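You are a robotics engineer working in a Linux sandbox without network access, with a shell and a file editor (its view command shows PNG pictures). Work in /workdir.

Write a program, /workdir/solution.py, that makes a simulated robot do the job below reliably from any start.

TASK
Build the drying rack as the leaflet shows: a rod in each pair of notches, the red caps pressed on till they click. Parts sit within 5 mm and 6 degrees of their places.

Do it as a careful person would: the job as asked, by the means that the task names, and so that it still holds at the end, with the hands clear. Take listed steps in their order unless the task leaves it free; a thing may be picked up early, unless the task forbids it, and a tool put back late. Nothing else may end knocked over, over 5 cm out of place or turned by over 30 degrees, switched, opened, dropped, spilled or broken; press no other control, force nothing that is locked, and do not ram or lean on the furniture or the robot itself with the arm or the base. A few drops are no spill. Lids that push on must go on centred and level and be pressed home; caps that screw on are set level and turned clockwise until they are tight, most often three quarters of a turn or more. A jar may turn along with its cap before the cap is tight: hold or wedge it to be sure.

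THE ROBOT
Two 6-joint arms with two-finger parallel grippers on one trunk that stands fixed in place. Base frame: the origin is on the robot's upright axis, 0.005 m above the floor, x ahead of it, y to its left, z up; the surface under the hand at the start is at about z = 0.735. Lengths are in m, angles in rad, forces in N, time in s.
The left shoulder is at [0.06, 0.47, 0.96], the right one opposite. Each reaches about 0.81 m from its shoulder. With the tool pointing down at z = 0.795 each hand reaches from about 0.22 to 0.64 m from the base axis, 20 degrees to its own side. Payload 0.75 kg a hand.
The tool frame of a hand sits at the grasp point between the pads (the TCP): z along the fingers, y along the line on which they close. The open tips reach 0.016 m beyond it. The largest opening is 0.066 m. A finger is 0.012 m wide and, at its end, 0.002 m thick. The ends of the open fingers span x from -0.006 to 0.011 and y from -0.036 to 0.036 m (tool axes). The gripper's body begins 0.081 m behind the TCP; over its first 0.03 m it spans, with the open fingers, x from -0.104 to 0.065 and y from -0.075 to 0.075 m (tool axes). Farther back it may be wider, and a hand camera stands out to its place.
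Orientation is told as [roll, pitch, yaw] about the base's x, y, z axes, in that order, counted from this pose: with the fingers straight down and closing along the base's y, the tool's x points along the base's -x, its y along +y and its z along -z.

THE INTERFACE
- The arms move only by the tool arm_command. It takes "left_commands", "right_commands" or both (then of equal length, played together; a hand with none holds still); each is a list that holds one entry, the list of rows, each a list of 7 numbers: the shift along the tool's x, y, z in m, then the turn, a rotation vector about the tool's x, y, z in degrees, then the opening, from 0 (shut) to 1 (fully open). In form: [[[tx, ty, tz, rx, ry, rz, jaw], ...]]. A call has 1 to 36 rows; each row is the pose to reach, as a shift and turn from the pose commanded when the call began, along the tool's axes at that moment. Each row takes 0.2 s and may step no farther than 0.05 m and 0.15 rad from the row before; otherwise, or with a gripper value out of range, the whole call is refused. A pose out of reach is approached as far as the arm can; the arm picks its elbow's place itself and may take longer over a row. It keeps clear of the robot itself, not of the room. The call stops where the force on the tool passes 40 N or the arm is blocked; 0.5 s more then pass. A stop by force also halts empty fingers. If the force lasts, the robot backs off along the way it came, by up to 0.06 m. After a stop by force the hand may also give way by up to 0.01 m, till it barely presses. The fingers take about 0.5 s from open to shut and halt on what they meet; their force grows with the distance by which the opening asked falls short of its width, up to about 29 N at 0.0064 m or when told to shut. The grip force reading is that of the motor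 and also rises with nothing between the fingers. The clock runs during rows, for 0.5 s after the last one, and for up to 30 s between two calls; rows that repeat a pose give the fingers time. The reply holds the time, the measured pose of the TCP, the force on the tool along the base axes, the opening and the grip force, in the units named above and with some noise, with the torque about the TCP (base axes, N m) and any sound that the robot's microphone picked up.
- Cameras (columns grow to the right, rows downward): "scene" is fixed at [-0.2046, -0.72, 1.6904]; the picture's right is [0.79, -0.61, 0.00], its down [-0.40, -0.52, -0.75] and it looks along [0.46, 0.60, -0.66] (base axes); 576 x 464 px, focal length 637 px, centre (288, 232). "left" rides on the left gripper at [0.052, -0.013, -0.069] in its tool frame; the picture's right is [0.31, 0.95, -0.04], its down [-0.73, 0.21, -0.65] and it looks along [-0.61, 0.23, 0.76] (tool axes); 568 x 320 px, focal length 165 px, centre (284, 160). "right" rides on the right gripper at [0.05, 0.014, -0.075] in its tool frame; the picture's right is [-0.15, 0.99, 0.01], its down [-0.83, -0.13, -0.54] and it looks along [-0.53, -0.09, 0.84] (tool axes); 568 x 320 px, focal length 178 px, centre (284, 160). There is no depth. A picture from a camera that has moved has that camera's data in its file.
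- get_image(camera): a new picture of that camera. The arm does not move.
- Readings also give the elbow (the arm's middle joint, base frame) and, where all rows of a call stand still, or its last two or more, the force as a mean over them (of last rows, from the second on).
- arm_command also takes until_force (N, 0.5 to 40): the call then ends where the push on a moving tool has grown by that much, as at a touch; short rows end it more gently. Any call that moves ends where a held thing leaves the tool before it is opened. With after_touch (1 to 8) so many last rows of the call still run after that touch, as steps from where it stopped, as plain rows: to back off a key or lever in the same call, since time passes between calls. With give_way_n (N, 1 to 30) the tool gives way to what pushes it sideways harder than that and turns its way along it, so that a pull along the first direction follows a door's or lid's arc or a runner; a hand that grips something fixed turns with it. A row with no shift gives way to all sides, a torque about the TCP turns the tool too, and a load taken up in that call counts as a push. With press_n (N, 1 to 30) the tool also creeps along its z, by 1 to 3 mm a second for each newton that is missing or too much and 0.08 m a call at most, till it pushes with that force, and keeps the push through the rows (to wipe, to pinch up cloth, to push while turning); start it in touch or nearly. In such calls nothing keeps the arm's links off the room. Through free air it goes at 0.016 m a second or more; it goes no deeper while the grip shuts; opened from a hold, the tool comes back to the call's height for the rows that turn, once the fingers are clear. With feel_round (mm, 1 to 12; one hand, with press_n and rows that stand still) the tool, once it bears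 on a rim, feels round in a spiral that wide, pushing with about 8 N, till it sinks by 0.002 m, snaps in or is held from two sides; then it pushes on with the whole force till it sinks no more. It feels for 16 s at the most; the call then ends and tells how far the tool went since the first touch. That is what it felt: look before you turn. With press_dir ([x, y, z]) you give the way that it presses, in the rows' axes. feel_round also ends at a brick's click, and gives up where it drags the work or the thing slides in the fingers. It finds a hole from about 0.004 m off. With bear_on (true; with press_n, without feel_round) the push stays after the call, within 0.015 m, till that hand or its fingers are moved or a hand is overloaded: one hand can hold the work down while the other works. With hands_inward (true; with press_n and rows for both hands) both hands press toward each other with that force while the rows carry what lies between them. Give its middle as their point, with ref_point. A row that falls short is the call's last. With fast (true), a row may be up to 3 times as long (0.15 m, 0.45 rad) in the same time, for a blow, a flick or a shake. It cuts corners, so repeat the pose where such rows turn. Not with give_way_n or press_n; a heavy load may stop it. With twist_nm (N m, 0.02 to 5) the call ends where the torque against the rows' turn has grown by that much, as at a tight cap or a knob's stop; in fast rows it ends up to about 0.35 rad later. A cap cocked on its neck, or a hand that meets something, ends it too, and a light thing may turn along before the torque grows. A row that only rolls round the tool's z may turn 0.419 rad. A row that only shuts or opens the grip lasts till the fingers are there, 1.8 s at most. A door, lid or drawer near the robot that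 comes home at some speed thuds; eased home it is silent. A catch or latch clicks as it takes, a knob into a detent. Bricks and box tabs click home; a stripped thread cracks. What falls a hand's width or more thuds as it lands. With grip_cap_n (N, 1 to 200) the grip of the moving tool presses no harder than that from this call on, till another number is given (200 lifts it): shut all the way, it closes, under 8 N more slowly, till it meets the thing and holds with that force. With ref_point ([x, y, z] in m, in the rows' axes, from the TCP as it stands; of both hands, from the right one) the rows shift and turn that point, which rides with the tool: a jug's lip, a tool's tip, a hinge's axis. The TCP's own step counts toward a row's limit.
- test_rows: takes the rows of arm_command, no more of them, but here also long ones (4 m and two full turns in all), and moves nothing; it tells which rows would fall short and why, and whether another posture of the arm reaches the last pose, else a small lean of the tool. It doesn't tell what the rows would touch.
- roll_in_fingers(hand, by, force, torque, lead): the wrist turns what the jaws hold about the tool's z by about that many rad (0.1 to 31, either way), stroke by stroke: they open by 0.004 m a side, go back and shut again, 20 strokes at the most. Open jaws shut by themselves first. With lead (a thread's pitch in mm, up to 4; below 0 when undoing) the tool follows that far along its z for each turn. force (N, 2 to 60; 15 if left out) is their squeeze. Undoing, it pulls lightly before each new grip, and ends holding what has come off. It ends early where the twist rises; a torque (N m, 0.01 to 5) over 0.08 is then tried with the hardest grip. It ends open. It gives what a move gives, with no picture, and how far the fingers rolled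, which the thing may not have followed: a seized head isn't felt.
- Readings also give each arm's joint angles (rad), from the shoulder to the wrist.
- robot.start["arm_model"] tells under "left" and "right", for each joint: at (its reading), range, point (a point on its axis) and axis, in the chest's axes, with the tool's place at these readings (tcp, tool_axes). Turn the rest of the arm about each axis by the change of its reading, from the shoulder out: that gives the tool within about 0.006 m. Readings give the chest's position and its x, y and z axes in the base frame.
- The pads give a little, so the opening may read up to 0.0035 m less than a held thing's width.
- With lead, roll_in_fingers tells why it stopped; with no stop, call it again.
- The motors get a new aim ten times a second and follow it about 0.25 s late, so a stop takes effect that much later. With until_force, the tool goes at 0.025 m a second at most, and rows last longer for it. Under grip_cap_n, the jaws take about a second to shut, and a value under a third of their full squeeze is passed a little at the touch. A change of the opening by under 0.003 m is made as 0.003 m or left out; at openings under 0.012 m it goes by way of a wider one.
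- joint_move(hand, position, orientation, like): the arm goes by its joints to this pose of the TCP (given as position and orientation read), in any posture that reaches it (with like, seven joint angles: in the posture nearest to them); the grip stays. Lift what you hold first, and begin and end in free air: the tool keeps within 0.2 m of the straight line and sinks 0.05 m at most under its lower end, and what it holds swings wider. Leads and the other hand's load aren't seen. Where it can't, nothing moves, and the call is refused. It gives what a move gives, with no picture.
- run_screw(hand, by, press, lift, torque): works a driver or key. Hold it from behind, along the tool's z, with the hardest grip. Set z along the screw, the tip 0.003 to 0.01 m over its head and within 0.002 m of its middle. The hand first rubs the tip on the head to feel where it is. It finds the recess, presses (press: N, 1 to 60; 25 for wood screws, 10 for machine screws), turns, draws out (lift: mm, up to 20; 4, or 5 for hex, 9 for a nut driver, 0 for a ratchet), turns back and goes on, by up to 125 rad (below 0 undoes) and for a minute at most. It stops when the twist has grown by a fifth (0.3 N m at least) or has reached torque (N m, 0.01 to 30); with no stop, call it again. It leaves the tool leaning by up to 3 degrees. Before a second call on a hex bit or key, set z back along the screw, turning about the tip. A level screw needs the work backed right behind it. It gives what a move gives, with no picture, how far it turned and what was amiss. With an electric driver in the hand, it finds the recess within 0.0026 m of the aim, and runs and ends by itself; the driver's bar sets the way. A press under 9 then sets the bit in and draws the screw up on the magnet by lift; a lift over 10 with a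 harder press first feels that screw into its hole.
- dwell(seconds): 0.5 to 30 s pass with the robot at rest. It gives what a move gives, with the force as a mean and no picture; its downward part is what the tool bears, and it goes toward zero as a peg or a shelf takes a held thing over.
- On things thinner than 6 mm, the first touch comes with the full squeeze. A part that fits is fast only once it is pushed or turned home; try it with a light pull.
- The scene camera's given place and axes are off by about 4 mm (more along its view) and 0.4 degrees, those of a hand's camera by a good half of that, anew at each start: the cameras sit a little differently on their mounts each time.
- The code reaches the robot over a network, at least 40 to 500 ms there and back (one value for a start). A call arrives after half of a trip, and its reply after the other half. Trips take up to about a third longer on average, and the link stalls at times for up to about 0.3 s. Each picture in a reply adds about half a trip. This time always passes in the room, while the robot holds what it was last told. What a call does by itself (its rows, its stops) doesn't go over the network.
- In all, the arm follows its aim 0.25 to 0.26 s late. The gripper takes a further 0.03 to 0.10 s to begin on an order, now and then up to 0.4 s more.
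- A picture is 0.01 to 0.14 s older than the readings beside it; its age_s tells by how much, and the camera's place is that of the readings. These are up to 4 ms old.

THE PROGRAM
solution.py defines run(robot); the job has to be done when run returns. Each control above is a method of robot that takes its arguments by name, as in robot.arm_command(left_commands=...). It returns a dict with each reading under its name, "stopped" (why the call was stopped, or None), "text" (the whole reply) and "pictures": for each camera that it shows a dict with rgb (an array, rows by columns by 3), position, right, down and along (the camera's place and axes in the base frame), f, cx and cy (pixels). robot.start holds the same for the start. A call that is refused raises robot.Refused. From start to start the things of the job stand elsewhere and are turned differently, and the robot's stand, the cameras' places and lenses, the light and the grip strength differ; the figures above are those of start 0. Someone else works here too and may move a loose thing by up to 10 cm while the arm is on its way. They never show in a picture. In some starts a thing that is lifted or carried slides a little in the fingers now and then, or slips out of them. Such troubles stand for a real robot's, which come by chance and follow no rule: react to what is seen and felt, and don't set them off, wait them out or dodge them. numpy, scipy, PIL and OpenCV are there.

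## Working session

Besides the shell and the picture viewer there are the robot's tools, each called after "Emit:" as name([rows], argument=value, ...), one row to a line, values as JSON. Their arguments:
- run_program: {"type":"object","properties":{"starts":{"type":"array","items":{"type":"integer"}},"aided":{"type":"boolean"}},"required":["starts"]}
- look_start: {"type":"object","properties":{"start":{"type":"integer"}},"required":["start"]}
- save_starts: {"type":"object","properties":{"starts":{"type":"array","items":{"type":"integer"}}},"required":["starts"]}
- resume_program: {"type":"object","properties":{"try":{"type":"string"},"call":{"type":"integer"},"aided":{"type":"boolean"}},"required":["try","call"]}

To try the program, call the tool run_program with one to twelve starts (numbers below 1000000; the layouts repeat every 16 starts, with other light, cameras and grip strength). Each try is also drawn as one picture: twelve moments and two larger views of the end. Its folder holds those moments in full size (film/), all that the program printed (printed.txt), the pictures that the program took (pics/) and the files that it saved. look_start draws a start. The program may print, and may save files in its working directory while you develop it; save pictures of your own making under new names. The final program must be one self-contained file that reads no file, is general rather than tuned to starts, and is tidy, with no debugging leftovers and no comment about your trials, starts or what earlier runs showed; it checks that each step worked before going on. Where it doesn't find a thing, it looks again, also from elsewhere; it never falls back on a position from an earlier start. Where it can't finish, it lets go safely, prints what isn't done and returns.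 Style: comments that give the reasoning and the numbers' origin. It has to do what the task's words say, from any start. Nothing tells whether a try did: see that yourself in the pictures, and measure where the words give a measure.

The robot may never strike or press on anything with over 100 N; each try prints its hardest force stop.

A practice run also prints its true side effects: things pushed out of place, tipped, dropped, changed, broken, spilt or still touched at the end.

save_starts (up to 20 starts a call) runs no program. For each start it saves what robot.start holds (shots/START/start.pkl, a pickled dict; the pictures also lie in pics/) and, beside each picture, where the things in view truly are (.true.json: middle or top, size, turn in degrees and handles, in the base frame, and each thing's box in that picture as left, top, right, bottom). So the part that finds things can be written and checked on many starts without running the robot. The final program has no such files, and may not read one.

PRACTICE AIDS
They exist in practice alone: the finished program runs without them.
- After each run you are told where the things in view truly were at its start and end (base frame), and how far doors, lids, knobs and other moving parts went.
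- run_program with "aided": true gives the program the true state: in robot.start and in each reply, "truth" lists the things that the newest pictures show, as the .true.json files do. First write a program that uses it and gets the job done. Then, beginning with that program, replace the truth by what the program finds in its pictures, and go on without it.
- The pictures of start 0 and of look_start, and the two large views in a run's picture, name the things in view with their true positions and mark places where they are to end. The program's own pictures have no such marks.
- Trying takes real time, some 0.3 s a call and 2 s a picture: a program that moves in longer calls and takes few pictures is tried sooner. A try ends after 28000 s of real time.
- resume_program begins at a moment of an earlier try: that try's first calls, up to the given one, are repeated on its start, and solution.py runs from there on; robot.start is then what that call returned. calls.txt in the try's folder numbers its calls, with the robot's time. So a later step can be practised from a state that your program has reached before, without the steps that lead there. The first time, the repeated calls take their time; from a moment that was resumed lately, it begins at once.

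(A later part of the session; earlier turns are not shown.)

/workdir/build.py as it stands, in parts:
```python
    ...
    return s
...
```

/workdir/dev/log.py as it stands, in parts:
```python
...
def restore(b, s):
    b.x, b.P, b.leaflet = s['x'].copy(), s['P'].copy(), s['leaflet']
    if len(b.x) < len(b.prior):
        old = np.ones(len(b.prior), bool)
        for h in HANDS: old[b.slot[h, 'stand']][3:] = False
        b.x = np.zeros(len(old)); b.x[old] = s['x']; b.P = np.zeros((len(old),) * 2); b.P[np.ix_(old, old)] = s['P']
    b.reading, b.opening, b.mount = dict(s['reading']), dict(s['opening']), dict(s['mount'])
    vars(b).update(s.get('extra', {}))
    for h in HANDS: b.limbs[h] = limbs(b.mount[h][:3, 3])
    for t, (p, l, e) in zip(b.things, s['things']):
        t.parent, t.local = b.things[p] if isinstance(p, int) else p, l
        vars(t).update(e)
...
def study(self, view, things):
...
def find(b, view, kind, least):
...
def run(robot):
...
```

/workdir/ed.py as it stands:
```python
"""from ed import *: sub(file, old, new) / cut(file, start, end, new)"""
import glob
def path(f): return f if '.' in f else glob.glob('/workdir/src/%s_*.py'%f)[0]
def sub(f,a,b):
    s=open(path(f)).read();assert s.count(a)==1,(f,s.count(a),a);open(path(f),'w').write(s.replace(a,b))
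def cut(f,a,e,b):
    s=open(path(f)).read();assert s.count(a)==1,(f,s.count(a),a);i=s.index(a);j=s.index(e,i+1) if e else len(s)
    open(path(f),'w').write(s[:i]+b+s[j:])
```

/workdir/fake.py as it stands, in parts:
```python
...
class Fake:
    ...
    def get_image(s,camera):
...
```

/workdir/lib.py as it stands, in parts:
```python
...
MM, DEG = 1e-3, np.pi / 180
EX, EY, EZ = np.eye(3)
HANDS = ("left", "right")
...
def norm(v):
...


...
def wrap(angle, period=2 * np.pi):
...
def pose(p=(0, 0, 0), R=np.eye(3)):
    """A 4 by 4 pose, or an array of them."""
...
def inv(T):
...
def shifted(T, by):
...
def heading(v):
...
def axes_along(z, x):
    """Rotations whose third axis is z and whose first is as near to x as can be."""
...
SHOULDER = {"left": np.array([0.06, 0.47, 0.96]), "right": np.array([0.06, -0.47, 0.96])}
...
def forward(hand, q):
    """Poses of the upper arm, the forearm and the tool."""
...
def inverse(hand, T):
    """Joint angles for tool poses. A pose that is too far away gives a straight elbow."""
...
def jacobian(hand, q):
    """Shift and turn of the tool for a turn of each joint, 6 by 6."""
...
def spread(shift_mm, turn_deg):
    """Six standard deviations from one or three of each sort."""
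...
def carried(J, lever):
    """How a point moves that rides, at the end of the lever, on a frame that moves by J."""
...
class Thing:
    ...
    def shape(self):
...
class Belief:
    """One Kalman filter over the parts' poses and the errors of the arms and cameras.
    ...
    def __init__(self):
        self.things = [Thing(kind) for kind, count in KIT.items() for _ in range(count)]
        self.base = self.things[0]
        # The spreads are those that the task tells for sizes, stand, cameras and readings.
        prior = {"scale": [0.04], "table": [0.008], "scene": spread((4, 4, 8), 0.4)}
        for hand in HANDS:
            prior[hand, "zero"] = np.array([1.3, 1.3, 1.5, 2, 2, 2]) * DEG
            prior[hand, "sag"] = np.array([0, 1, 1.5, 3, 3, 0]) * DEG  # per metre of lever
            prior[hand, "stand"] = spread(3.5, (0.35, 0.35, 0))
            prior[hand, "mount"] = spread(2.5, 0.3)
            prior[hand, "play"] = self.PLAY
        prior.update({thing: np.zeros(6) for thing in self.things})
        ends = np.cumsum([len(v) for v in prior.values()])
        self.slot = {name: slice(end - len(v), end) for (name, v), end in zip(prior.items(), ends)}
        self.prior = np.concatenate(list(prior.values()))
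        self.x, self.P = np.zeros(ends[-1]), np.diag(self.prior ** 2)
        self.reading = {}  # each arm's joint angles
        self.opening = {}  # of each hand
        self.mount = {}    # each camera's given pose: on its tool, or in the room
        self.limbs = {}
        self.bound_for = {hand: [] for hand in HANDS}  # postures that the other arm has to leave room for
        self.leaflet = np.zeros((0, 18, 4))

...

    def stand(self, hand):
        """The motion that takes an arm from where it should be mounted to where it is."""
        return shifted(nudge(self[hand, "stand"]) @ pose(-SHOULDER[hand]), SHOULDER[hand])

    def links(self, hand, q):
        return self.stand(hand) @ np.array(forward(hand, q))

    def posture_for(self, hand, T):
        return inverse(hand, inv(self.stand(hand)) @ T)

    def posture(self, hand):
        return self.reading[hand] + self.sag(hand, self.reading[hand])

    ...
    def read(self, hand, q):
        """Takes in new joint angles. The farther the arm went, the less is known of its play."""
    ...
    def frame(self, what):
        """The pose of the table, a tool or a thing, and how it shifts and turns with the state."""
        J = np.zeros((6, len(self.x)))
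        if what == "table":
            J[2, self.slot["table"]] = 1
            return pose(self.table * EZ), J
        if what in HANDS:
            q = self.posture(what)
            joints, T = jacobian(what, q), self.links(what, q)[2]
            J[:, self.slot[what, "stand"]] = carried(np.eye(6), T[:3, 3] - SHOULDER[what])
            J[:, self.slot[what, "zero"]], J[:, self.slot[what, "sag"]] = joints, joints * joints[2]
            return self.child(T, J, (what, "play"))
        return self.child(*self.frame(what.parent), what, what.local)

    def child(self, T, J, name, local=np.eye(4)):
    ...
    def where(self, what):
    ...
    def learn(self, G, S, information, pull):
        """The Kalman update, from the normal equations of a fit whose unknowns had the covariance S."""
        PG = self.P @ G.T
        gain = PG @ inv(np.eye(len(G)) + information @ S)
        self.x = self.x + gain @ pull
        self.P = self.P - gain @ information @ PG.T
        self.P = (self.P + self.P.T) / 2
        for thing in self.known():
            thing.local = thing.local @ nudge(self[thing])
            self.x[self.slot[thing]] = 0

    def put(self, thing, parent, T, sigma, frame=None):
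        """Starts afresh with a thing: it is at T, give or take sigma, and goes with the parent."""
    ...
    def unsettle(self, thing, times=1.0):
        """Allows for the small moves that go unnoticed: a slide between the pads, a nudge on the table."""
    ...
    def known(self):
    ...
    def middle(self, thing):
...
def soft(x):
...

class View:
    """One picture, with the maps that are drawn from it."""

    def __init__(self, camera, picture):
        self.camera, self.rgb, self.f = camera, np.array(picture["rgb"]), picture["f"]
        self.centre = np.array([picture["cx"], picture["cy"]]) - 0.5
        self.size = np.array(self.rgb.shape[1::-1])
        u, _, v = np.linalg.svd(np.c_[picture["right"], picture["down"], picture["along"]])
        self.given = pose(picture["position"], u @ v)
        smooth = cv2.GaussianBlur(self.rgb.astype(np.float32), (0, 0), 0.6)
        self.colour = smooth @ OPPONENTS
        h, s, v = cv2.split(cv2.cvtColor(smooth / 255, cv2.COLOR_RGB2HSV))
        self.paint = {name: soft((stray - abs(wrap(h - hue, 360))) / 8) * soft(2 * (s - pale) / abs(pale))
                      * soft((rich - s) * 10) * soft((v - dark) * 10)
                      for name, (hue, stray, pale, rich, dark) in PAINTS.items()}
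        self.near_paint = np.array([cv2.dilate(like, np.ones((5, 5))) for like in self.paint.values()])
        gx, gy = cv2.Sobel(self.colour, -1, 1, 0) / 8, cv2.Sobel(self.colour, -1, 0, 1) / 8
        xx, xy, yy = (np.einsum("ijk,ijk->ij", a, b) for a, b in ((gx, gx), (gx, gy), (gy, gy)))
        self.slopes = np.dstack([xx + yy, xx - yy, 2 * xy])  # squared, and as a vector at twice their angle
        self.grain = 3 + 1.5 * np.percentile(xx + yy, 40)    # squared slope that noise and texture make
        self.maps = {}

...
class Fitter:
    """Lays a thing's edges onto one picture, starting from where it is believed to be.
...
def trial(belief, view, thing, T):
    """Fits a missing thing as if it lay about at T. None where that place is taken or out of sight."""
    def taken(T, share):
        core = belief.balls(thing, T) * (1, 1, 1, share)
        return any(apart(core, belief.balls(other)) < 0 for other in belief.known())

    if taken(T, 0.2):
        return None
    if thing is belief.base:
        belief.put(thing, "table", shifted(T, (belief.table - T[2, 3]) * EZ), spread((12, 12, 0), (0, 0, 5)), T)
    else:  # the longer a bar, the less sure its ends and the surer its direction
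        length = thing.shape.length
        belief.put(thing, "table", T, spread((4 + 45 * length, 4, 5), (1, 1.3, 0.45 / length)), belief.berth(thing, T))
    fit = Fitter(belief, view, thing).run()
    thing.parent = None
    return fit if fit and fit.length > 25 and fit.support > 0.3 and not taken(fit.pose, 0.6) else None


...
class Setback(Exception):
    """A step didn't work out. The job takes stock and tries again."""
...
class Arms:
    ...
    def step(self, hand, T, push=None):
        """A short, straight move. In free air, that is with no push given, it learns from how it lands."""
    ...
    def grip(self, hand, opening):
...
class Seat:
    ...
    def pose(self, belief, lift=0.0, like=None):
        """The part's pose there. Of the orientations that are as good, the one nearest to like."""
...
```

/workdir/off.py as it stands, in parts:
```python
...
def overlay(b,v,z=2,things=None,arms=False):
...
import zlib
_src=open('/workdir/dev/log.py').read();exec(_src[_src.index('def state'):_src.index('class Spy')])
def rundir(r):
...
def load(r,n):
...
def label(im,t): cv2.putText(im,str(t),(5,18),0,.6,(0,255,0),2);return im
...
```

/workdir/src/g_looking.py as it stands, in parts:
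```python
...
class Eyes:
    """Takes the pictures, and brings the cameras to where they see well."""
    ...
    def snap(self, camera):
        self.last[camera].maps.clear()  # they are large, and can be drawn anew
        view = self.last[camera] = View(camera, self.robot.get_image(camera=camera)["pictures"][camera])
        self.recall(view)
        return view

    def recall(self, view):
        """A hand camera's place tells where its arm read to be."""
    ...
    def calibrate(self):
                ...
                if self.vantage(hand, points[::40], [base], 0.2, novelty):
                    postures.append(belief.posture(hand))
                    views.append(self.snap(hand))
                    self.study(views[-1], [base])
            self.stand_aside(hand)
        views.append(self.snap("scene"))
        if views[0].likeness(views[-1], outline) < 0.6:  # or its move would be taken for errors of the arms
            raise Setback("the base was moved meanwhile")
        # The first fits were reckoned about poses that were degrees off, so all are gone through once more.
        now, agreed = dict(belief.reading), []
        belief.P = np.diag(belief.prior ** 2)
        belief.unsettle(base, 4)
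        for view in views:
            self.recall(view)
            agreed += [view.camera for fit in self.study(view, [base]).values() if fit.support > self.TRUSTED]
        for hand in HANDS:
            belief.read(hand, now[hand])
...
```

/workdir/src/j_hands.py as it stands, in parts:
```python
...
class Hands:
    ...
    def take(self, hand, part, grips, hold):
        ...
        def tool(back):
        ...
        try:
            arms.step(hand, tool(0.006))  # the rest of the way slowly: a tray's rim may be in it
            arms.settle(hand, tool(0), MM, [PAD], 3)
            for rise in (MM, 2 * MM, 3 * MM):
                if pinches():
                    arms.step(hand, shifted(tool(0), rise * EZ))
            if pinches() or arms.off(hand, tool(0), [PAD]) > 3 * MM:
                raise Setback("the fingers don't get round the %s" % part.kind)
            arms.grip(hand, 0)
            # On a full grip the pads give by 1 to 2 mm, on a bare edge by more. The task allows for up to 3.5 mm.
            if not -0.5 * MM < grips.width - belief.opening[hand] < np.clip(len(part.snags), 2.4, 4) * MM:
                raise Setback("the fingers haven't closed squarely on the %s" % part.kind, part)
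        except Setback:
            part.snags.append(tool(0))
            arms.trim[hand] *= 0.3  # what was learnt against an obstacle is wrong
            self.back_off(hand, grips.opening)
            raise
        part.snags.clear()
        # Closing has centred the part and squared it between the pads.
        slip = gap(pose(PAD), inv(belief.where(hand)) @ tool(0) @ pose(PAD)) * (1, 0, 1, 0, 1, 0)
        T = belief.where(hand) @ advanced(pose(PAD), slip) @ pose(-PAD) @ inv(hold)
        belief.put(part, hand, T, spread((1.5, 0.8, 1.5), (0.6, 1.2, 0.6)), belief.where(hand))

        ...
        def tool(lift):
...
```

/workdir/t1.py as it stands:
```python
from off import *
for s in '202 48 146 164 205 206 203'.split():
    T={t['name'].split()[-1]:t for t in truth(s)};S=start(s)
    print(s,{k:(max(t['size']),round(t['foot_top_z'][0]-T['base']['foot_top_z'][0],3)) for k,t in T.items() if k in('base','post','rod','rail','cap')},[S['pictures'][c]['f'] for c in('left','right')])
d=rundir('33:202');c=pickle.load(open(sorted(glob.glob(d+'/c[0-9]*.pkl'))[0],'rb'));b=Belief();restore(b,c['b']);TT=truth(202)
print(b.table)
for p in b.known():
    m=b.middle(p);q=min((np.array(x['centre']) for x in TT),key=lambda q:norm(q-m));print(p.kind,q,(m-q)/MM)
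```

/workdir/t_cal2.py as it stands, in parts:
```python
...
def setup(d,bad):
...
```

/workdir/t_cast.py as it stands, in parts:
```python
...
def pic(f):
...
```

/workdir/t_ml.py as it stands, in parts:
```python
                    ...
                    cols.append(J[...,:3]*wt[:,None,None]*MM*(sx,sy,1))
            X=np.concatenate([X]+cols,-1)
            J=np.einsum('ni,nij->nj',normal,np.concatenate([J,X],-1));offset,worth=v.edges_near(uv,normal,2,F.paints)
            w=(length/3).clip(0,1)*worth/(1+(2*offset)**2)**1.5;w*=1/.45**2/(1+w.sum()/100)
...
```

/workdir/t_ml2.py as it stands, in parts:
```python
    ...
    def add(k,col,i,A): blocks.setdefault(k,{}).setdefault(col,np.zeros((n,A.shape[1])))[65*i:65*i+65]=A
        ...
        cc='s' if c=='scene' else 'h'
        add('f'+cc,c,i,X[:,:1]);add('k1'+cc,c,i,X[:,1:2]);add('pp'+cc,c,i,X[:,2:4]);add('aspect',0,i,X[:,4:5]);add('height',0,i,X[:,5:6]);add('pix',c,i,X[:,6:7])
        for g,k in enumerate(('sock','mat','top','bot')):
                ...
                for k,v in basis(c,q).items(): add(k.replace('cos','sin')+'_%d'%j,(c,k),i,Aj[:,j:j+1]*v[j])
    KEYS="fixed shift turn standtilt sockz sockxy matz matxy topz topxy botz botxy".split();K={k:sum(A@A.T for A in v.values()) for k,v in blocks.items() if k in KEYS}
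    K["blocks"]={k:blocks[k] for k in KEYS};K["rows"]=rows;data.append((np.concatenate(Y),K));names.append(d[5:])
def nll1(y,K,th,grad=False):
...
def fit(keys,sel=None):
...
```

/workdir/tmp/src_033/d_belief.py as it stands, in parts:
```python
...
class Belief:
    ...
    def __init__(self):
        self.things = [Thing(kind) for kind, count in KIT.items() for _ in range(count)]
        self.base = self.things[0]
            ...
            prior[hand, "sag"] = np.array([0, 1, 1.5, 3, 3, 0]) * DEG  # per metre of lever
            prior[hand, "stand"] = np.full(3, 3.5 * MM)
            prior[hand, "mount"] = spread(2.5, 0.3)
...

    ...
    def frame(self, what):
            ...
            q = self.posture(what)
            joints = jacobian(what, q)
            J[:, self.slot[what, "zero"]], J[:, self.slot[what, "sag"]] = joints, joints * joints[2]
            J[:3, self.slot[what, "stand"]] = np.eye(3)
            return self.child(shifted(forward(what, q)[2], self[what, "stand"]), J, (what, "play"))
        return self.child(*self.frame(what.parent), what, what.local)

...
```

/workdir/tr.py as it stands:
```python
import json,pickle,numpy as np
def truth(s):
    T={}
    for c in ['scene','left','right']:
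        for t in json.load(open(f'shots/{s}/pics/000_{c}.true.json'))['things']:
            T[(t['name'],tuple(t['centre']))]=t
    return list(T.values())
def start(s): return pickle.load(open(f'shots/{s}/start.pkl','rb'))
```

```bash
cd /workdir && for s in 202 146; do grep TRUTH runs/035_start$s/log.txt | cut -c14- | uniq -c; done; ./lg 35 202 0 48 "travel|TRUTH|find v1[5-9]"; sed -i "s/33:202/35:202/" t1.py; python t1.py | tail -21; ls -d runs/034*
```

```text
     26 TRUTH [0.526, 0.051, 0.753] -66.0 0 [0.731, 0.776]
     29 TRUTH [0.399, 0.166, 0.763] -66.0 0 [0.742, 0.784]
8 find v1 base  left [] .3s
11 find v2 base base0[52.5 6.2 76.6] z[0 0 1.0] left [] .6s
13 see v3 left  base0 .70/1206(20.0,3.1)
16 see v4 left  base0 .59/1553(1.6,.6)
18 see v5 left  base0 .76/1386(6.0,.3)
20 see v6 left  base0 .72/1369(1.3,.2)
22 see v7 left  base0 .70/1192(2.8,.2)
25 see v8 left  base0 .79/1418(2.4,.6)
29 see v9 right  base0 .45/1262(16.7,2.2)
32 see v10 right  base0 .47/1165(34.2,4.5)
34 see v11 right  base0 .43/1516(0,0)
36 see v12 right  base0 .64/1495(11.1,.6)
38 see v13 right  base0 .43/1580(0,0)
40 see v14 right  base0 .61/1354(17.2,1.6)
42 see v1 scene  base0 .83/1050(10.4,.7)
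42 see v3 left  base0 .62/1195(8.3,1.6)
42 see v4 left  base0 .61/1564(6.5,1.6)
42 see v5 left  base0 .76/1410(3.7,.5)
42 see v6 left  base0 .70/1373(1.2,1.1)
42 see v7 left  base0 .67/1198(2.2,.2)
42 see v8 left  base0 .79/1414(1.8,.3)
42 see v9 right  base0 .47/1292(7.4,.8)
42 see v10 right  base0 .47/1136(3.2,.9)
42 see v11 right  base0 .47/1508(1.4,.7)
42 see v12 right 
42 see v13 right  base0 .59/1323(12.4,1.8)
42 see v14 right  base0 .64/1363(3.0,.4)
42 see v15 scene  base0 .89/744(.2,.1)
44 see v16 right 
46 see v17 right  teal1 .92/879(3.3,.8) yell3 .82/866(3.8,.9) cap5 .90/138(3.9,.4) cap6 .92/175(4.0,1.3) cap7 .98/84(5.0,.8)
48 see v18 right  teal1 .79/174(1.6,.6) yell3 .83/493(1.6,.7) cap7 .73/39(1.8,.4) post17 .86/329(8.0,2.2) post18 .75/451(6.5,1.7)
base [0.53 0.05 0.75] [1.27 3.28 1.78]
teal rail [ 0.51 -0.29  0.75] [ -4.09   1.   -12.86]
teal rail [ 0.43 -0.33  0.75] [ -5.49   1.73 -12.46]
yellow rail [ 0.56 -0.29  0.75] [ -3.42   0.32 -13.07]
yellow rail [ 0.48 -0.31  0.75] [ -4.76   2.06 -12.93]
cap [ 0.43 -0.33  0.75] [  47.13 -105.36  -15.43]
cap [ 0.56 -0.29  0.75] [  -8.28 -120.46  -16.26]
cap [ 0.59 -0.27  0.75] [  49.6  -124.79  -20.91]
cap [ 0.66 -0.24  0.75] [  53.3  -125.66  -18.29]
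rod [0.44 0.27 0.75] [  5.44 -27.25  -2.24]
rod [0.44 0.27 0.75] [-1.37  3.87 -1.63]
rod [0.43 0.3  0.75] [-1.83  3.77 -0.72]
rod [0.4  0.42 0.75] [-3.57  2.33  4.12]
rod [0.41 0.39 0.75] [-4.25  2.37  4.21]
rod [0.4  0.45 0.75] [ 3.54  8.03 -0.53]
rod [0.42 0.36 0.75] [-4.24  2.76  3.88]
rod [0.43 0.33 0.75] [-2.02  4.7  -0.11]
post [ 0.59 -0.27  0.75] [ -4.59   3.84 -13.62]
post [ 0.63 -0.26  0.75] [ -3.8    2.82 -14.01]
post [ 0.66 -0.24  0.75] [ -3.45   2.54 -12.78]
post [ 0.7  -0.23  0.75] [ -2.73   2.9  -11.24]ls: cannot access 'runs/034*': No such file or directory
```

```bash
cd /workdir && cat > t_202.py <<'E'
from t_cal2 import *
d=rundir('35:202');c=pickle.load(open(sorted(glob.glob(d+'/c[0-9]*.pkl'))[0],'rb'));b=Belief();restore(b,c['b']);TT=truth(202)
b.x[0]=np.log(.9895);b.x[1]=.731-.738
for p in b.known():
    m=b.middle(p);t=min(TT,key=lambda t:norm(t['centre']-m));T=b.where(p)
    if norm((t['centre']-m)[:2])>.015: p.parent=None;continue
    ax=T[:3,2*p.shape.is_round];h=heading(ax);h+=wrap(t['yaw']*DEG-h,np.pi/2);a=np.array([np.cos(h),np.sin(h),0])
    R=axes_along(a,EZ) if p.shape.is_round else axes_along(EZ,a)
    cz=dict(base=22.5,post=98,rod=0).get(p.kind,11)*MM*b.scale
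    p.local=inv(b.where('table'))@pose(t['centre'],R)@pose(-cz*EZ)
e=Eyes.__new__(Eyes);e.belief=b;x0=b.x.copy();T=[]
for n in sys.argv[1:]:
    b0,v=load(d,int(n));b.x=x0.copy();b.reading=b0.reading;b.opening=b0.opening;b.P*=0
    s=b.slot['scene' if v.camera=='scene' else (v.camera,'play')];b.P[s,s]=np.diag(spread(6,1.5)**2)
    f=max((Fitter(b,v,b.base).run() for _ in range(6)),key=lambda f:f.support);b.learn(*f.update)
    T.append(label(overlay(b,v,3.5),'%.2f'%f.support)[:800])
cv2.imwrite('tmp/a.png',np.vstack(T))
E
OMP_NUM_THREADS=1 python t_202.py 4 10
```

```text
(no output)
```

View /workdir/tmp/a.png

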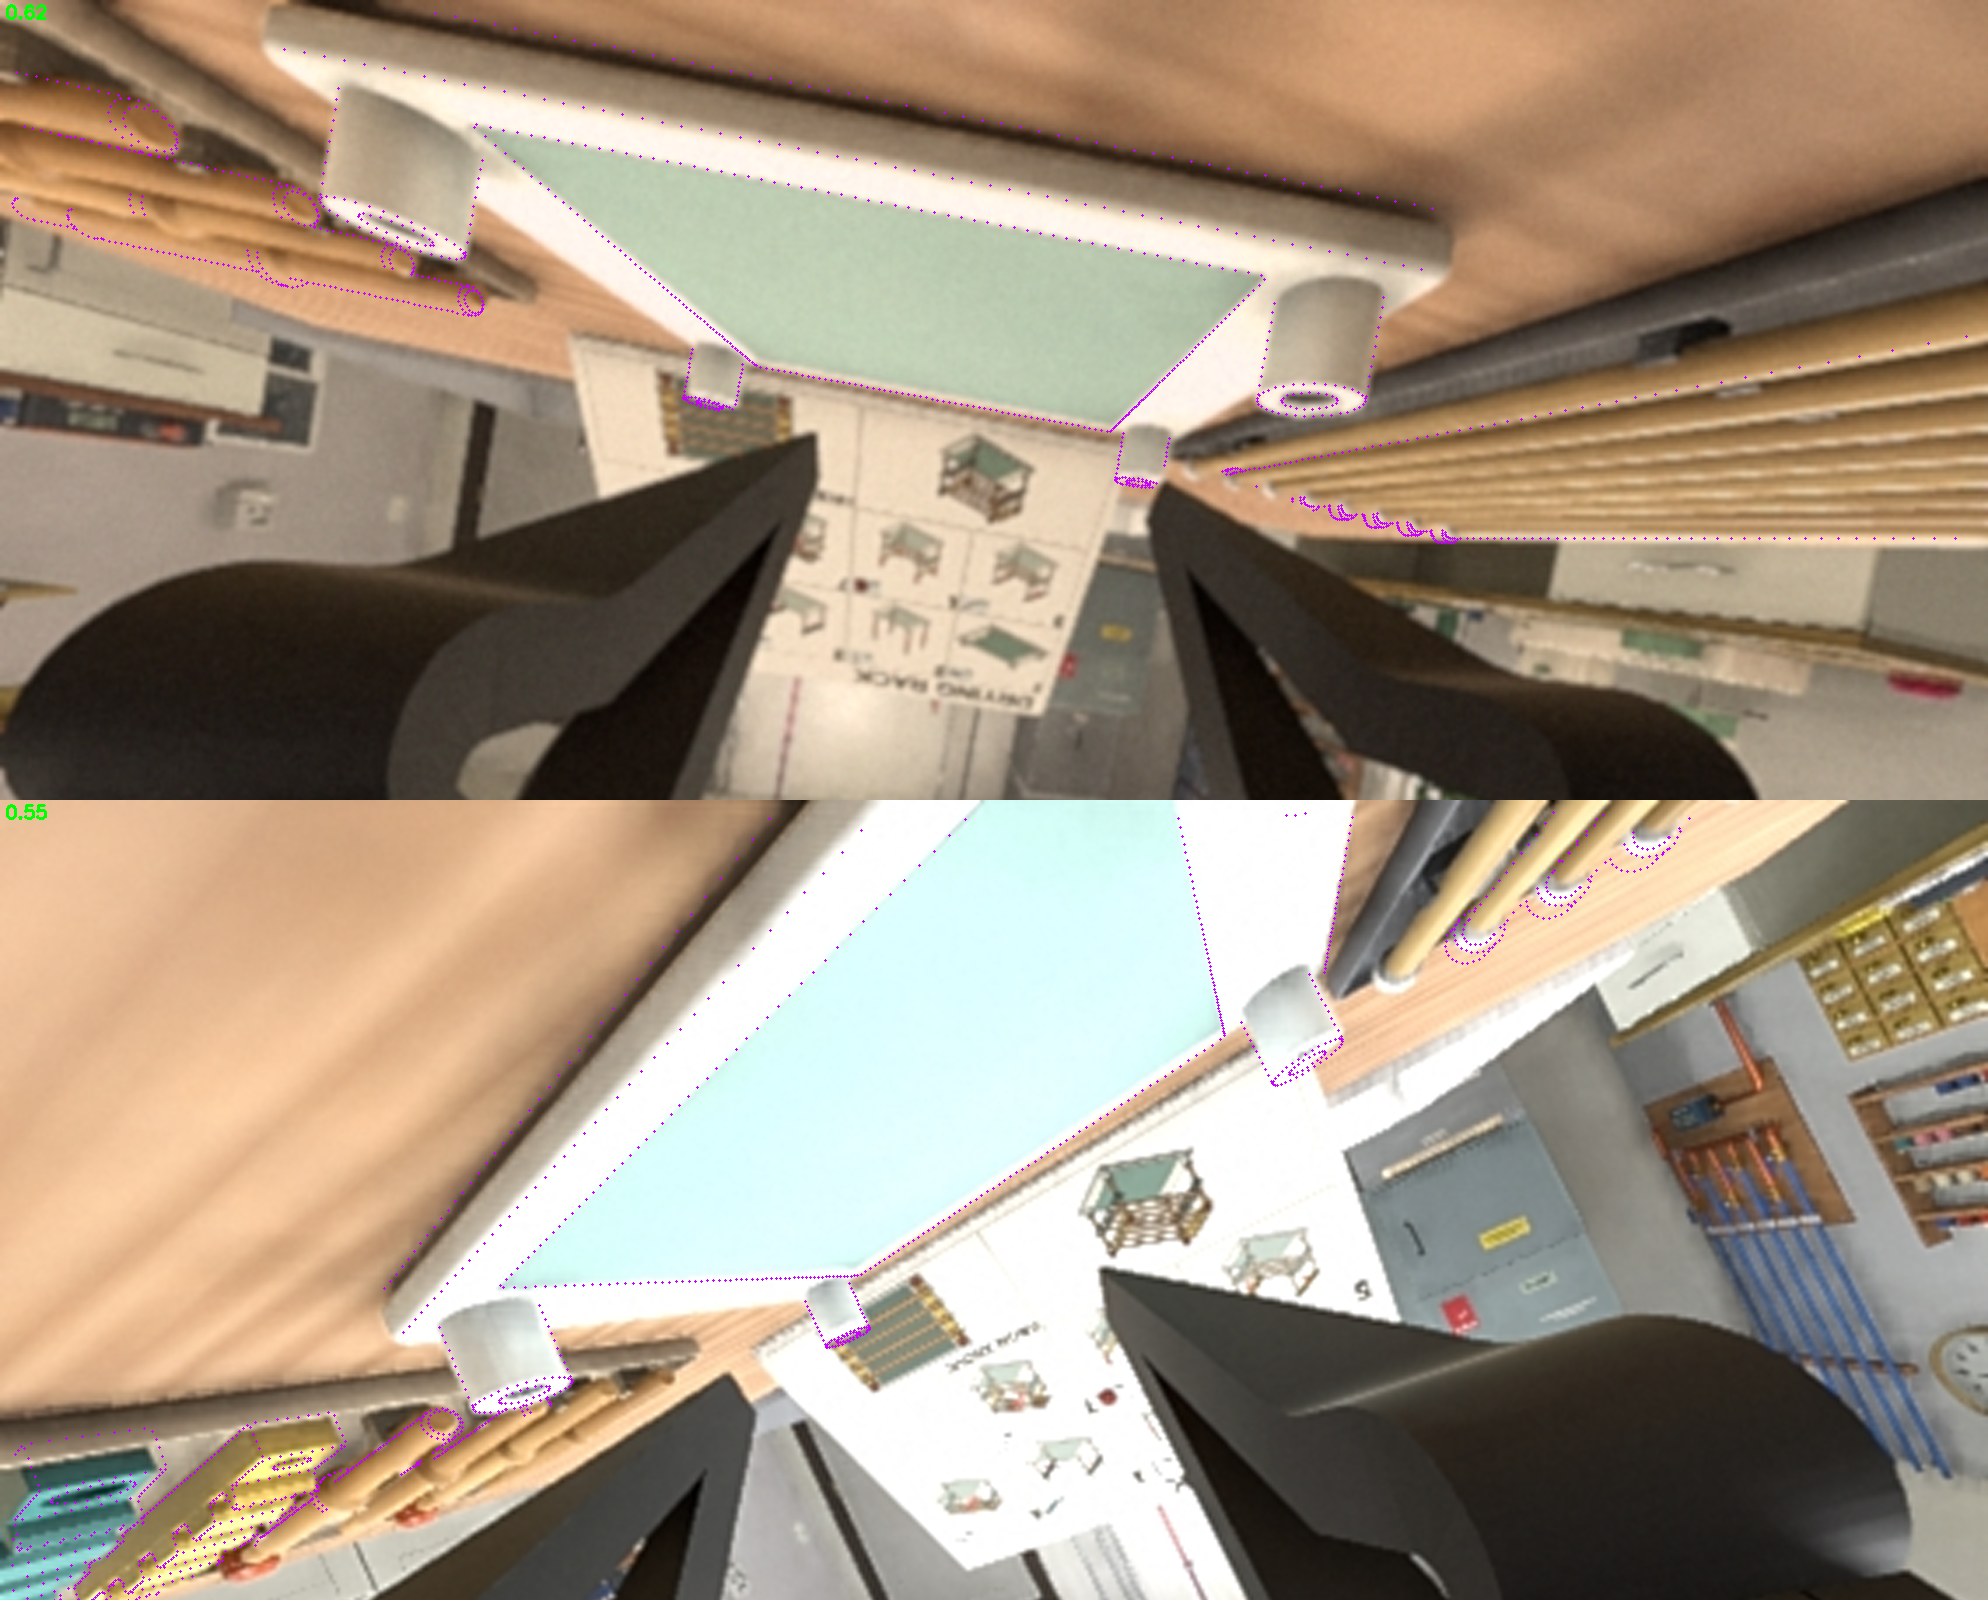

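```bash
cd /workdir && cat > t1.py <<'E'
from off import *
o=[]
for d in sorted(glob.glob('runs/0*_start*')):
    if glob.glob(d+'/v0014.pkl') and int(d[5:8])>13:
        b,_=load(d,14);o.append('%s:%.2f'%(d[6:8]+'/'+d.split('start')[-1],norm(b.where(b.base)[:2,2])/DEG))
print(' '.join(o))
E
python t1.py
```

```text
14/48:0.07 14/49:0.34 14/50:0.24 14/52:0.21 14/53:0.16 14/55:0.12 14/56:0.39 14/61:0.18 15/65:0.34 15/66:0.13 15/69:0.07 15/71:0.16 15/72:0.34 15/74:0.25 15/78:0.12 15/79:0.06 16/71:0.12 16/80:0.17 16/83:0.19 16/86:0.18 16/89:0.07 16/91:0.20 16/92:0.08 16/93:0.24 19/101:0.15 19/102:0.27 19/104:0.09 19/109:0.23 19/110:0.16 19/118:0.18 19/96:0.19 19/98:0.43 23/144:0.11 23/146:0.16 23/149:0.16 23/150:0.26 23/152:0.49 23/156:0.16 23/157:0.13 23/158:0.45 24/160:0.05 24/161:0.06 24/162:0.20 24/163:0.12 24/164:0.16 24/165:0.37 24/166:0.11 24/167:0.07 30/188:0.04 33/202:1.59 33/203:0.31 33/205:0.14 33/206:0.22 35/146:0.16 35/202:1.69
```

```bash
cd /workdir && cat > e1.py <<'E'
from ed import *
sub('e','''    if thing is belief.base:
        belief.put(thing, "table", shifted(T, (belief.table - T[2, 3]) * EZ), spread((12, 12, 0), (0, 0, 5)), T)
''','''    if thing is belief.base:  # it lies flat: a tilt in a picture is the camera's
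        flat = pose(np.r_[T[:2, 3], belief.table], axes_along(EZ, T[:3, 0]))
        belief.put(thing, "table", flat, spread((12, 12, 0), (0, 0, 5)), flat)
''')
s=open('t_ml.py').read();import re
s=re.sub(r"ds=\[d for d in ds if d.split.*\n","",s).replace("            X=np.concatenate([X]+cols,-1)\n","            X=np.concatenate([X[...,:6],sum(c[...,:1]+c[...,1:2] for c in cols[12:])],-1)\n");open('t_ml.py','w').write(s)
s=open('t_ml2.py').read().replace('65','17')
s=re.sub(r"    if d.split\('start'\)\[-1\] not in.*\n","",s);s=re.sub(r"        for g,k in enumerate\(\('sock.*\n.*\n","",s).replace("add('pix',c,i","add('bot',i,i").replace(" if k in KEYS}","}").replace("for k in KEYS}","for k in ('fixed',)}")
open('t_ml2.py','w').write(s)
E
python e1.py; cat > t_ml3.py <<'E'
from t_ml2 import *
B=['shift','turn'];fit(B);fit(B+['standtilt']);fit(B+['basetilt']);th=fit(B+['standtilt','bot','height'])
ks=np.array([.25,.5,1,1.4,2,3,4]);o=[]
for n,(y,K) in zip(names,data):
    o.append('%s:%g'%(n[9:],ks[np.argmin([nll1(y,K,dict(th,shift=.6*k,turn=.18*k)) for k in ks])]))
print(' '.join(o))
E
export OMP_NUM_THREADS=1; (timeout 450 python t_ml.py 0 & timeout 450 python t_ml.py 1; wait) | tail -4; timeout 120 python t_ml3.py
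```

```text
30
30
skip runs/008_start40 0.05 0.13
skip runs/019_start98 0.70 0.60
skip runs/024_start167 0.06 0.10
15030 shift 0.23 turn 0.16
15030 shift 0.23 turn 0.16 standtilt 0.00
15030 shift 0.23 turn 0.16 basetilt 0.00
14885 shift 0.20 turn 0.15 standtilt 0.00 bot 0.27 height 0.44
33:1.4 34:0.25 37:0.5 42:1 12:1 3:0.25 32:0.25 48:2 49:1 50:0.25 52:0.25 53:0.25 55:0.25 56:1.4 61:0.5 65:0.5 66:1.4 69:0.25 72:1 74:0.25 78:1 79:0.25 71:0.25 80:1 83:1 86:1.4 89:1 91:1 92:1.4 93:1 101:1.4 102:0.25 104:1 109:1 110:1 118:1 96:0.5 144:0.25 149:0.25 150:0.25 152:0.5 156:0.25 157:1 158:0.5 160:0.25 161:1 162:1 163:0.5 164:0.25 165:0.25 166:0.25 188:0.25 203:0.25 205:0.5 206:0.5 146:1 202:1.4
```

```bash
cd /workdir && sed -i "s/ 166 33'/ 166'/" t_cal4.py; export OMP_NUM_THREADS=1; python t_cal4.py 0 >tmp/o0 2>&1 & python t_cal4.py 1 > tmp/o1 2>&1; wait; tail -4 tmp/o0; head -3 tmp/o1; tail -4 tmp/o1
```

```text
[[1.54 1.03 3.35]
 [1.38 0.73 3.52]
 [1.52 0.84 3.76]
 [1.58 0.9  3.44]]
146 10 1.5 0.7 2.8 | 0.9 0.7 1.7 | 1.0 0.7 1.8 | 1.0 0.7 2.0
202 11 3.3 1.1 4.8 | 2.1 0.5 4.0 | 2.5 0.5 4.2 | 2.2 0.5 4.1
104 11 3.6 2.3 6.9 | 2.4 1.6 5.9 | 2.5 1.7 5.8 | 2.4 1.8 5.4
[[2.24 1.34 4.42]
 [1.85 1.08 4.14]
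 [1.95 1.09 4.12]
 [1.86 1.   3.92]]
```

```bash
cd /workdir && cat > e1.py <<'E'
from ed import *
sub('d','''spread(3.5, (0.35, 0.35, 0))''','''np.full(3, 3.5 * MM)''')
cut('d','''    def stand(self, hand):''','''    def posture(self, hand):''','''    def links(self, hand, q):
        return shifted(np.array(forward(hand, q)), self[hand, "stand"])

    def posture_for(self, hand, T):
        return inverse(hand, shifted(T, -self[hand, "stand"]))

''')
sub('d','''            joints, T = jacobian(what, q), self.links(what, q)[2]
            J[:, self.slot[what, "stand"]] = carried(np.eye(6), T[:3, 3] - SHOULDER[what])
''','''            joints = jacobian(what, q)
''')
sub('d','''            return self.child(T, J, (what, "play"))''','''            J[:3, self.slot[what, "stand"]] = np.eye(3)
            return self.child(self.links(what, q)[2], J, (what, "play"))''')
cut('dev/log.py','''    if len(b.x) < len(b.prior):''','''    b.reading, b.opening, b.mount = dict(s['reading'])''','')
cut('g','''        # The first fits were reckoned about''',None,'''        self.reconcile(views)

    def reconcile(self, views):
        """The first fits were reckoned about poses that were degrees off, so all are gone through again."""
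        belief, base, now = self.belief, self.belief.base, dict(self.belief.reading)
        support = dict.fromkeys(views, 0)
        for _ in range(3):
            for hand in HANDS:
                belief[hand, "play"][:] = 0
            start = belief.x / np.where(belief.prior, belief.prior, np.inf) ** 2
            belief.P = np.diag(belief.prior ** 2)
            belief.unsettle(base, 4)
            for view in sorted(views, key=support.get, reverse=True):
                self.recall(view)
                support[view] = sum(fit.support for fit in self.study(view, [base]).values())
                for hand in HANDS:
                    belief.read(hand, now[hand])
            belief.shift(-belief.P @ start)  # the last round's result was a place to start from, and no evidence
        agreed = [view.camera for view in views if support[view] > self.TRUSTED]
        if min(agreed.count(hand) for hand in HANDS) < 4:
            raise Setback("the pictures of the base don't agree")
''')
sub('d','''        self.x = self.x + gain @ pull
        self.P = self.P - gain @ information @ PG.T
        self.P = (self.P + self.P.T) / 2
''','''        self.P = self.P - gain @ information @ PG.T
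        self.P = (self.P + self.P.T) / 2
        self.shift(gain @ pull)

    def shift(self, change):
        self.x = self.x + change
''')
sub('j','''            arms.grip(hand, 0)
            # On a full''','''            arms.grip(hand, 0)
            for rise in (2 * MM, 4 * MM, 6 * MM):
                if part.parent == "table" and belief.opening[hand] > grips.width + 0.5 * MM:  # a rim is caught with it
                    arms.grip(hand, grips.opening)
                    arms.step(hand, shifted(tool(0), rise * EZ))
                    arms.grip(hand, 0)
            # On a full''')
sub('e','''class View:
    """One picture, with the maps that are drawn from it."""

    def __init__(self, camera, picture):
        self.camera, self.rgb, self.f = camera, np.array(picture["rgb"]), picture["f"]
''','''def colour_cast(rgb):
    """Logarithms of a camera's gains, as told by the dark grey of the robot, beyond what the paints allow for."""
    pixels = cv2.blur(np.float32(rgb), (5, 5)).reshape(-1, 3) + 1
    brightness = pixels.mean(1)
    dark = pixels[(brightness > min(26, np.median(brightness))) & (brightness < max(86, np.percentile(brightness, 12)))]
    cast = np.median(np.log(dark / dark[:, 1:2]), 0) - (0.05, 0, -0.05)  # the light is a little warm as a rule
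    return np.float32(cast - cast.clip(-0.08, 0.08))


class View:
    """One picture, with the maps that are drawn from it."""

    def __init__(self, camera, picture, cast=None):
        self.camera, self.rgb, self.f = camera, np.array(picture["rgb"]), picture["f"]
        self.cast = colour_cast(self.rgb) if cast is None else cast
''')
sub('e','''        h, s, v = cv2.split(cv2.cvtColor(smooth / 255, cv2.COLOR_RGB2HSV))
''','''        balanced = smooth * np.exp(-self.cast * soft((245 - smooth) / 20))  # a channel that is cut off stays so
        h, s, v = cv2.split(cv2.cvtColor((balanced / 255).clip(0, 1), cv2.COLOR_RGB2HSV))
''')
sub('g','''        view = self.last[camera] = View(camera, self.robot.get_image(camera=camera)["pictures"][camera])
''','''        picture = self.robot.get_image(camera=camera)["pictures"][camera]
        view = self.last[camera] = View(camera, picture, self.last[camera].cast)
''')
E
python e1.py; cat > t_wb.py <<'E'
from t_cast import *
seen=set();n=0;T=[]
for d in sorted(glob.glob('runs/0*_start*'))[::-1]:
    s=d.split('start')[-1]
    if s in seen or int(d[5:8])==35: continue
    if glob.glob(d+'/v0040.pkl'):
        seen.add(s);L=[load(d,i) for i in [1,2,9,15]+list(range(16,41,2))]
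        for c in('scene',*HANDS):
            f=d+'/pics/000_%s.png'%c;f=f if glob.glob(f) else 'shots/%s/pics/000_%s.png'%(s,c)
            Q=[(b,v) for b,v in L if v.camera==c];cast=colour_cast(pic(f)['rgb'] if glob.glob(f) else Q[0][1].rgb)
            if abs(cast).max()<.025: continue
            R=[]
            for b,v in Q:
                p=pickle.loads(zlib.decompress(open('%s/v%04d.pkl'%(d,v.id),'rb').read()))[1];p['rgb']=v.rgb
                vs=View(c,p,0*cast),View(c,p,cast)
                for t in b.known():
                    F=[Fitter(b,w,t).run() for w in vs]
                    if all(F) and F[0].length>60: R.append([f.support for f in F])
                if v.id==1:
                    o=[]
                    for w in vs: b,_=load(d,1);find(b,w,'base',1);o.append(bool(b.base.parent))
                    print('   base found',o)
            R=np.array(R);print(s,c,cast,len(R),R.mean(0),np.percentile(R[:,1]-R[:,0],[5,95]) if len(R) else '',flush=True)
print(len(seen))
E
OMP_NUM_THREADS=1 timeout 560 python t_wb.py 2>&1 | grep -v Warn
```

```text
205 left [ 0.01  0.   -0.07] 35 [0.57 0.57] [-0.01  0.03]
   base found [True, True]
203 scene [0.   0.   0.08] 20 [0.74 0.74] [-0.  0.]
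   base found [False, True]
202 scene [0.18 0.   0.  ] 21 [0.7  0.73] [-0.    0.01]
202 left [ 0.04  0.   -0.06] 28 [0.58 0.58] [-0.02  0.02]
  R=np.array(R);print(s,c,cast,len(R),R.mean(0),np.percentile(R[:,1]-R[:,0],[5,95]) if len(R) else '',flush=True)
  ret = ret.dtype.type(ret / rcount)
   base found [True, True]
188 scene [-0.05  0.    0.  ] 0 nan 
   base found [True, True]
167 scene [0.   0.   0.08] 1 [0.94 0.94] [0. 0.]
   base found [True, True]
166 scene [-0.03  0.    0.  ] 33 [0.7 0.7] [-0.  0.]
165 left [-0.06  0.    0.  ] 11 [0.65 0.66] [-0.03  0.08]
163 right [ 0.    0.   -0.03] 34 [0.76 0.76] [-0.01  0.01]
161 left [ 0.    0.   -0.05] 8 [0.64 0.64] [-0.01  0.02]
   base found [True, True]
160 scene [0.   0.   0.03] 15 [0.78 0.78] [-0.  0.]
160 right [ 0.    0.   -0.09] 39 [0.73 0.73] [-0.03  0.03]
158 left [ 0.    0.   -0.04] 15 [0.8 0.8] [-0.01  0.01]
158 right [0.08 0.   0.  ] 57 [0.69 0.71] [-0.02  0.06]
156 left [0.03 0.   0.  ] 23 [0.76 0.75] [-0.07  0.01]
146 left [ 0.03  0.   -0.02] 18 [0.76 0.76] [-0.01  0.01]
146 right [ 0.03  0.   -0.18] 36 [0.75 0.76] [-0.04  0.08]
96 left [ 0.03  0.   -0.06] 26 [0.71 0.71] [-0.01  0.02]
96 right [ 0.01  0.   -0.13] 49 [0.69 0.7 ] [-0.01  0.05]
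   base found [True, True]
118 scene [0.   0.   0.05] 36 [0.7 0.7] [-0.  0.]
104 left [ 0.    0.   -0.13] 24 [0.59 0.59] [-0.    0.03]
93 left [ 0.    0.   -0.05] 31 [0.63 0.64] [-0.01  0.04]
92 left [0.06 0.   0.  ] 25 [0.74 0.74] [-0.03  0.02]
92 right [ 0.02  0.   -0.03] 38 [0.69 0.69] [-0.    0.02]
86 right [-0.05  0.    0.  ] 37 [0.82 0.82] [-0.02  0.  ]
71 right [0.09 0.   0.  ] 41 [0.73 0.74] [-0.01  0.01]
79 left [-0.03  0.    0.  ] 15 [0.7 0.7] [-0.01  0.  ]
74 left [ 0.    0.   -0.04] 16 [0.71 0.71] [-0.01  0.01]
72 left [0.   0.   0.04] 20 [0.58 0.57] [-0.02  0.  ]
   base found [True, True]
69 scene [-0.04  0.    0.  ] 63 [0.75 0.75] [-0.  0.]
   base found [True, True]
61 scene [-0.02  0.    0.05] 38 [0.71 0.71] [-0.  0.]
61 right [0.   0.   0.03] 23 [0.74 0.73] [-0.02  0.  ]
50 right [ 0.    0.   -0.03] 36 [0.72 0.73] [-0.01  0.02]
   base found [True, True]
49 scene [-0.04  0.    0.  ] 16 [0.77 0.77] [0. 0.]
49 left [0.04 0.   0.  ] 25 [0.73 0.73] [-0.    0.02]
49 right [ 0.    0.   -0.06] 31 [0.77 0.77] [-0.    0.04]
48 right [ 0.    0.   -0.11] 18 [0.73 0.74] [-0.01  0.05]
32 left [ 0.    0.   -0.04] 17 [0.71 0.72] [-0.01  0.04]
32 right [ 0.   0.  -0.1] 40 [0.78 0.79] [-0.01  0.04]
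55
```

```bash
cd /workdir && cat > e1.py <<'E'
from ed import *
cut('e','''    brightness = pixels.mean(1)''','''    cast = np.median''','''    dark = pixels[np.argsort(abs(pixels.mean(1) - 50))[:len(pixels) // 8]]
''')
E
python e1.py; cat > t1.py <<'E'
from t_cal2 import *
R={c:[] for c in('scene',*HANDS)};seen=set()
for d in sorted(glob.glob('runs/0*_start*')+glob.glob('shots/*')):
    s=d.split('start')[-1].split('/')[-1]
    if s in seen or not glob.glob(d+'/pics/000_scene.png'): continue
    seen.add(s)
    for c in R:
        rgb=pic(d+'/pics/000_%s.png'%c)['rgb'];k=colour_cast(rgb)[[0,2]];o=dark(rgb)[0]-(.05,-.05);R[c].append([*k,*(o-o.clip(-.08,.08))])
        if abs(k).max()>.12: print(s,c,k,end='; ')
for c in R: a=np.array(R[c]);print('\n',c,len(a),a.mean(0),a.std(0),abs(a[:,:2]-a[:,2:]).max(),end='')
print()
for r in ('33:202','33:205','30:188','23:146'):
  for bad in (0,1):
    b,e,V,now=setup(rundir(r),bad);t=time.time();e.reconcile(V);m=b.prior>0
    print(r,bad,len(V),'%.4f %.4f chi %.0f %.1fs'%(b.table,b.scale,np.sum((b.x[m]/b.prior[m])**2),time.time()-t),b.where(b.base)[:3,3]*1000,b.where(b.base)[:2,2]/DEG)
E
OMP_NUM_THREADS=1 python t1.py
```

```text
202 scene [0.19 0.  ]; 146 right [ 0.03 -0.18]; 104 left [ 0.   -0.13]; 96 right [ 0.   -0.13]; 
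 scene 87 [-0.    0.01 -0.    0.01] [0.02 0.01 0.02 0.02] 0.016574113890528666
 left 87 [ 0.   -0.01  0.01 -0.01] [0.02 0.02 0.02 0.02] 0.0318493851274252
 right 87 [ 0.   -0.01  0.01 -0.01] [0.02 0.03 0.02 0.03] 0.03229548025876283
33:202 0 15 0.7294 0.9859 chi 33 2.5s [524.73  50.56 729.43] [0. 0.]
33:202 1 15 0.7291 0.9862 chi 31 2.3s [525.03  50.28 729.08] [0. 0.]
33:205 0 14 0.7461 0.9786 chi 12 1.8s [572.61  27.36 746.12] [0. 0.]
33:205 1 14 0.7461 0.9786 chi 12 1.8s [572.6   27.44 746.08] [0. 0.]
30:188 0 14 0.7410 0.9999 chi 26 1.8s [519.31  11.51 740.96] [0. 0.]
30:188 1 14 0.7410 0.9998 chi 26 1.7s [519.31  11.49 740.98] [0. 0.]
23:146 0 14 0.7384 0.9471 chi 17 1.7s [394.   165.94 738.42] [0. 0.]
23:146 1 14 0.7382 0.9476 chi 17 1.7s [394.05 165.97 738.22] [0. 0.]
```

```bash
cd /workdir && python build.py && awk 'length>120' solution.py | wc -l && python -m pyflakes solution.py 2>&1 | head -5; python build.py dev
```

```text
0
python3.13: No module named pyflakes
```

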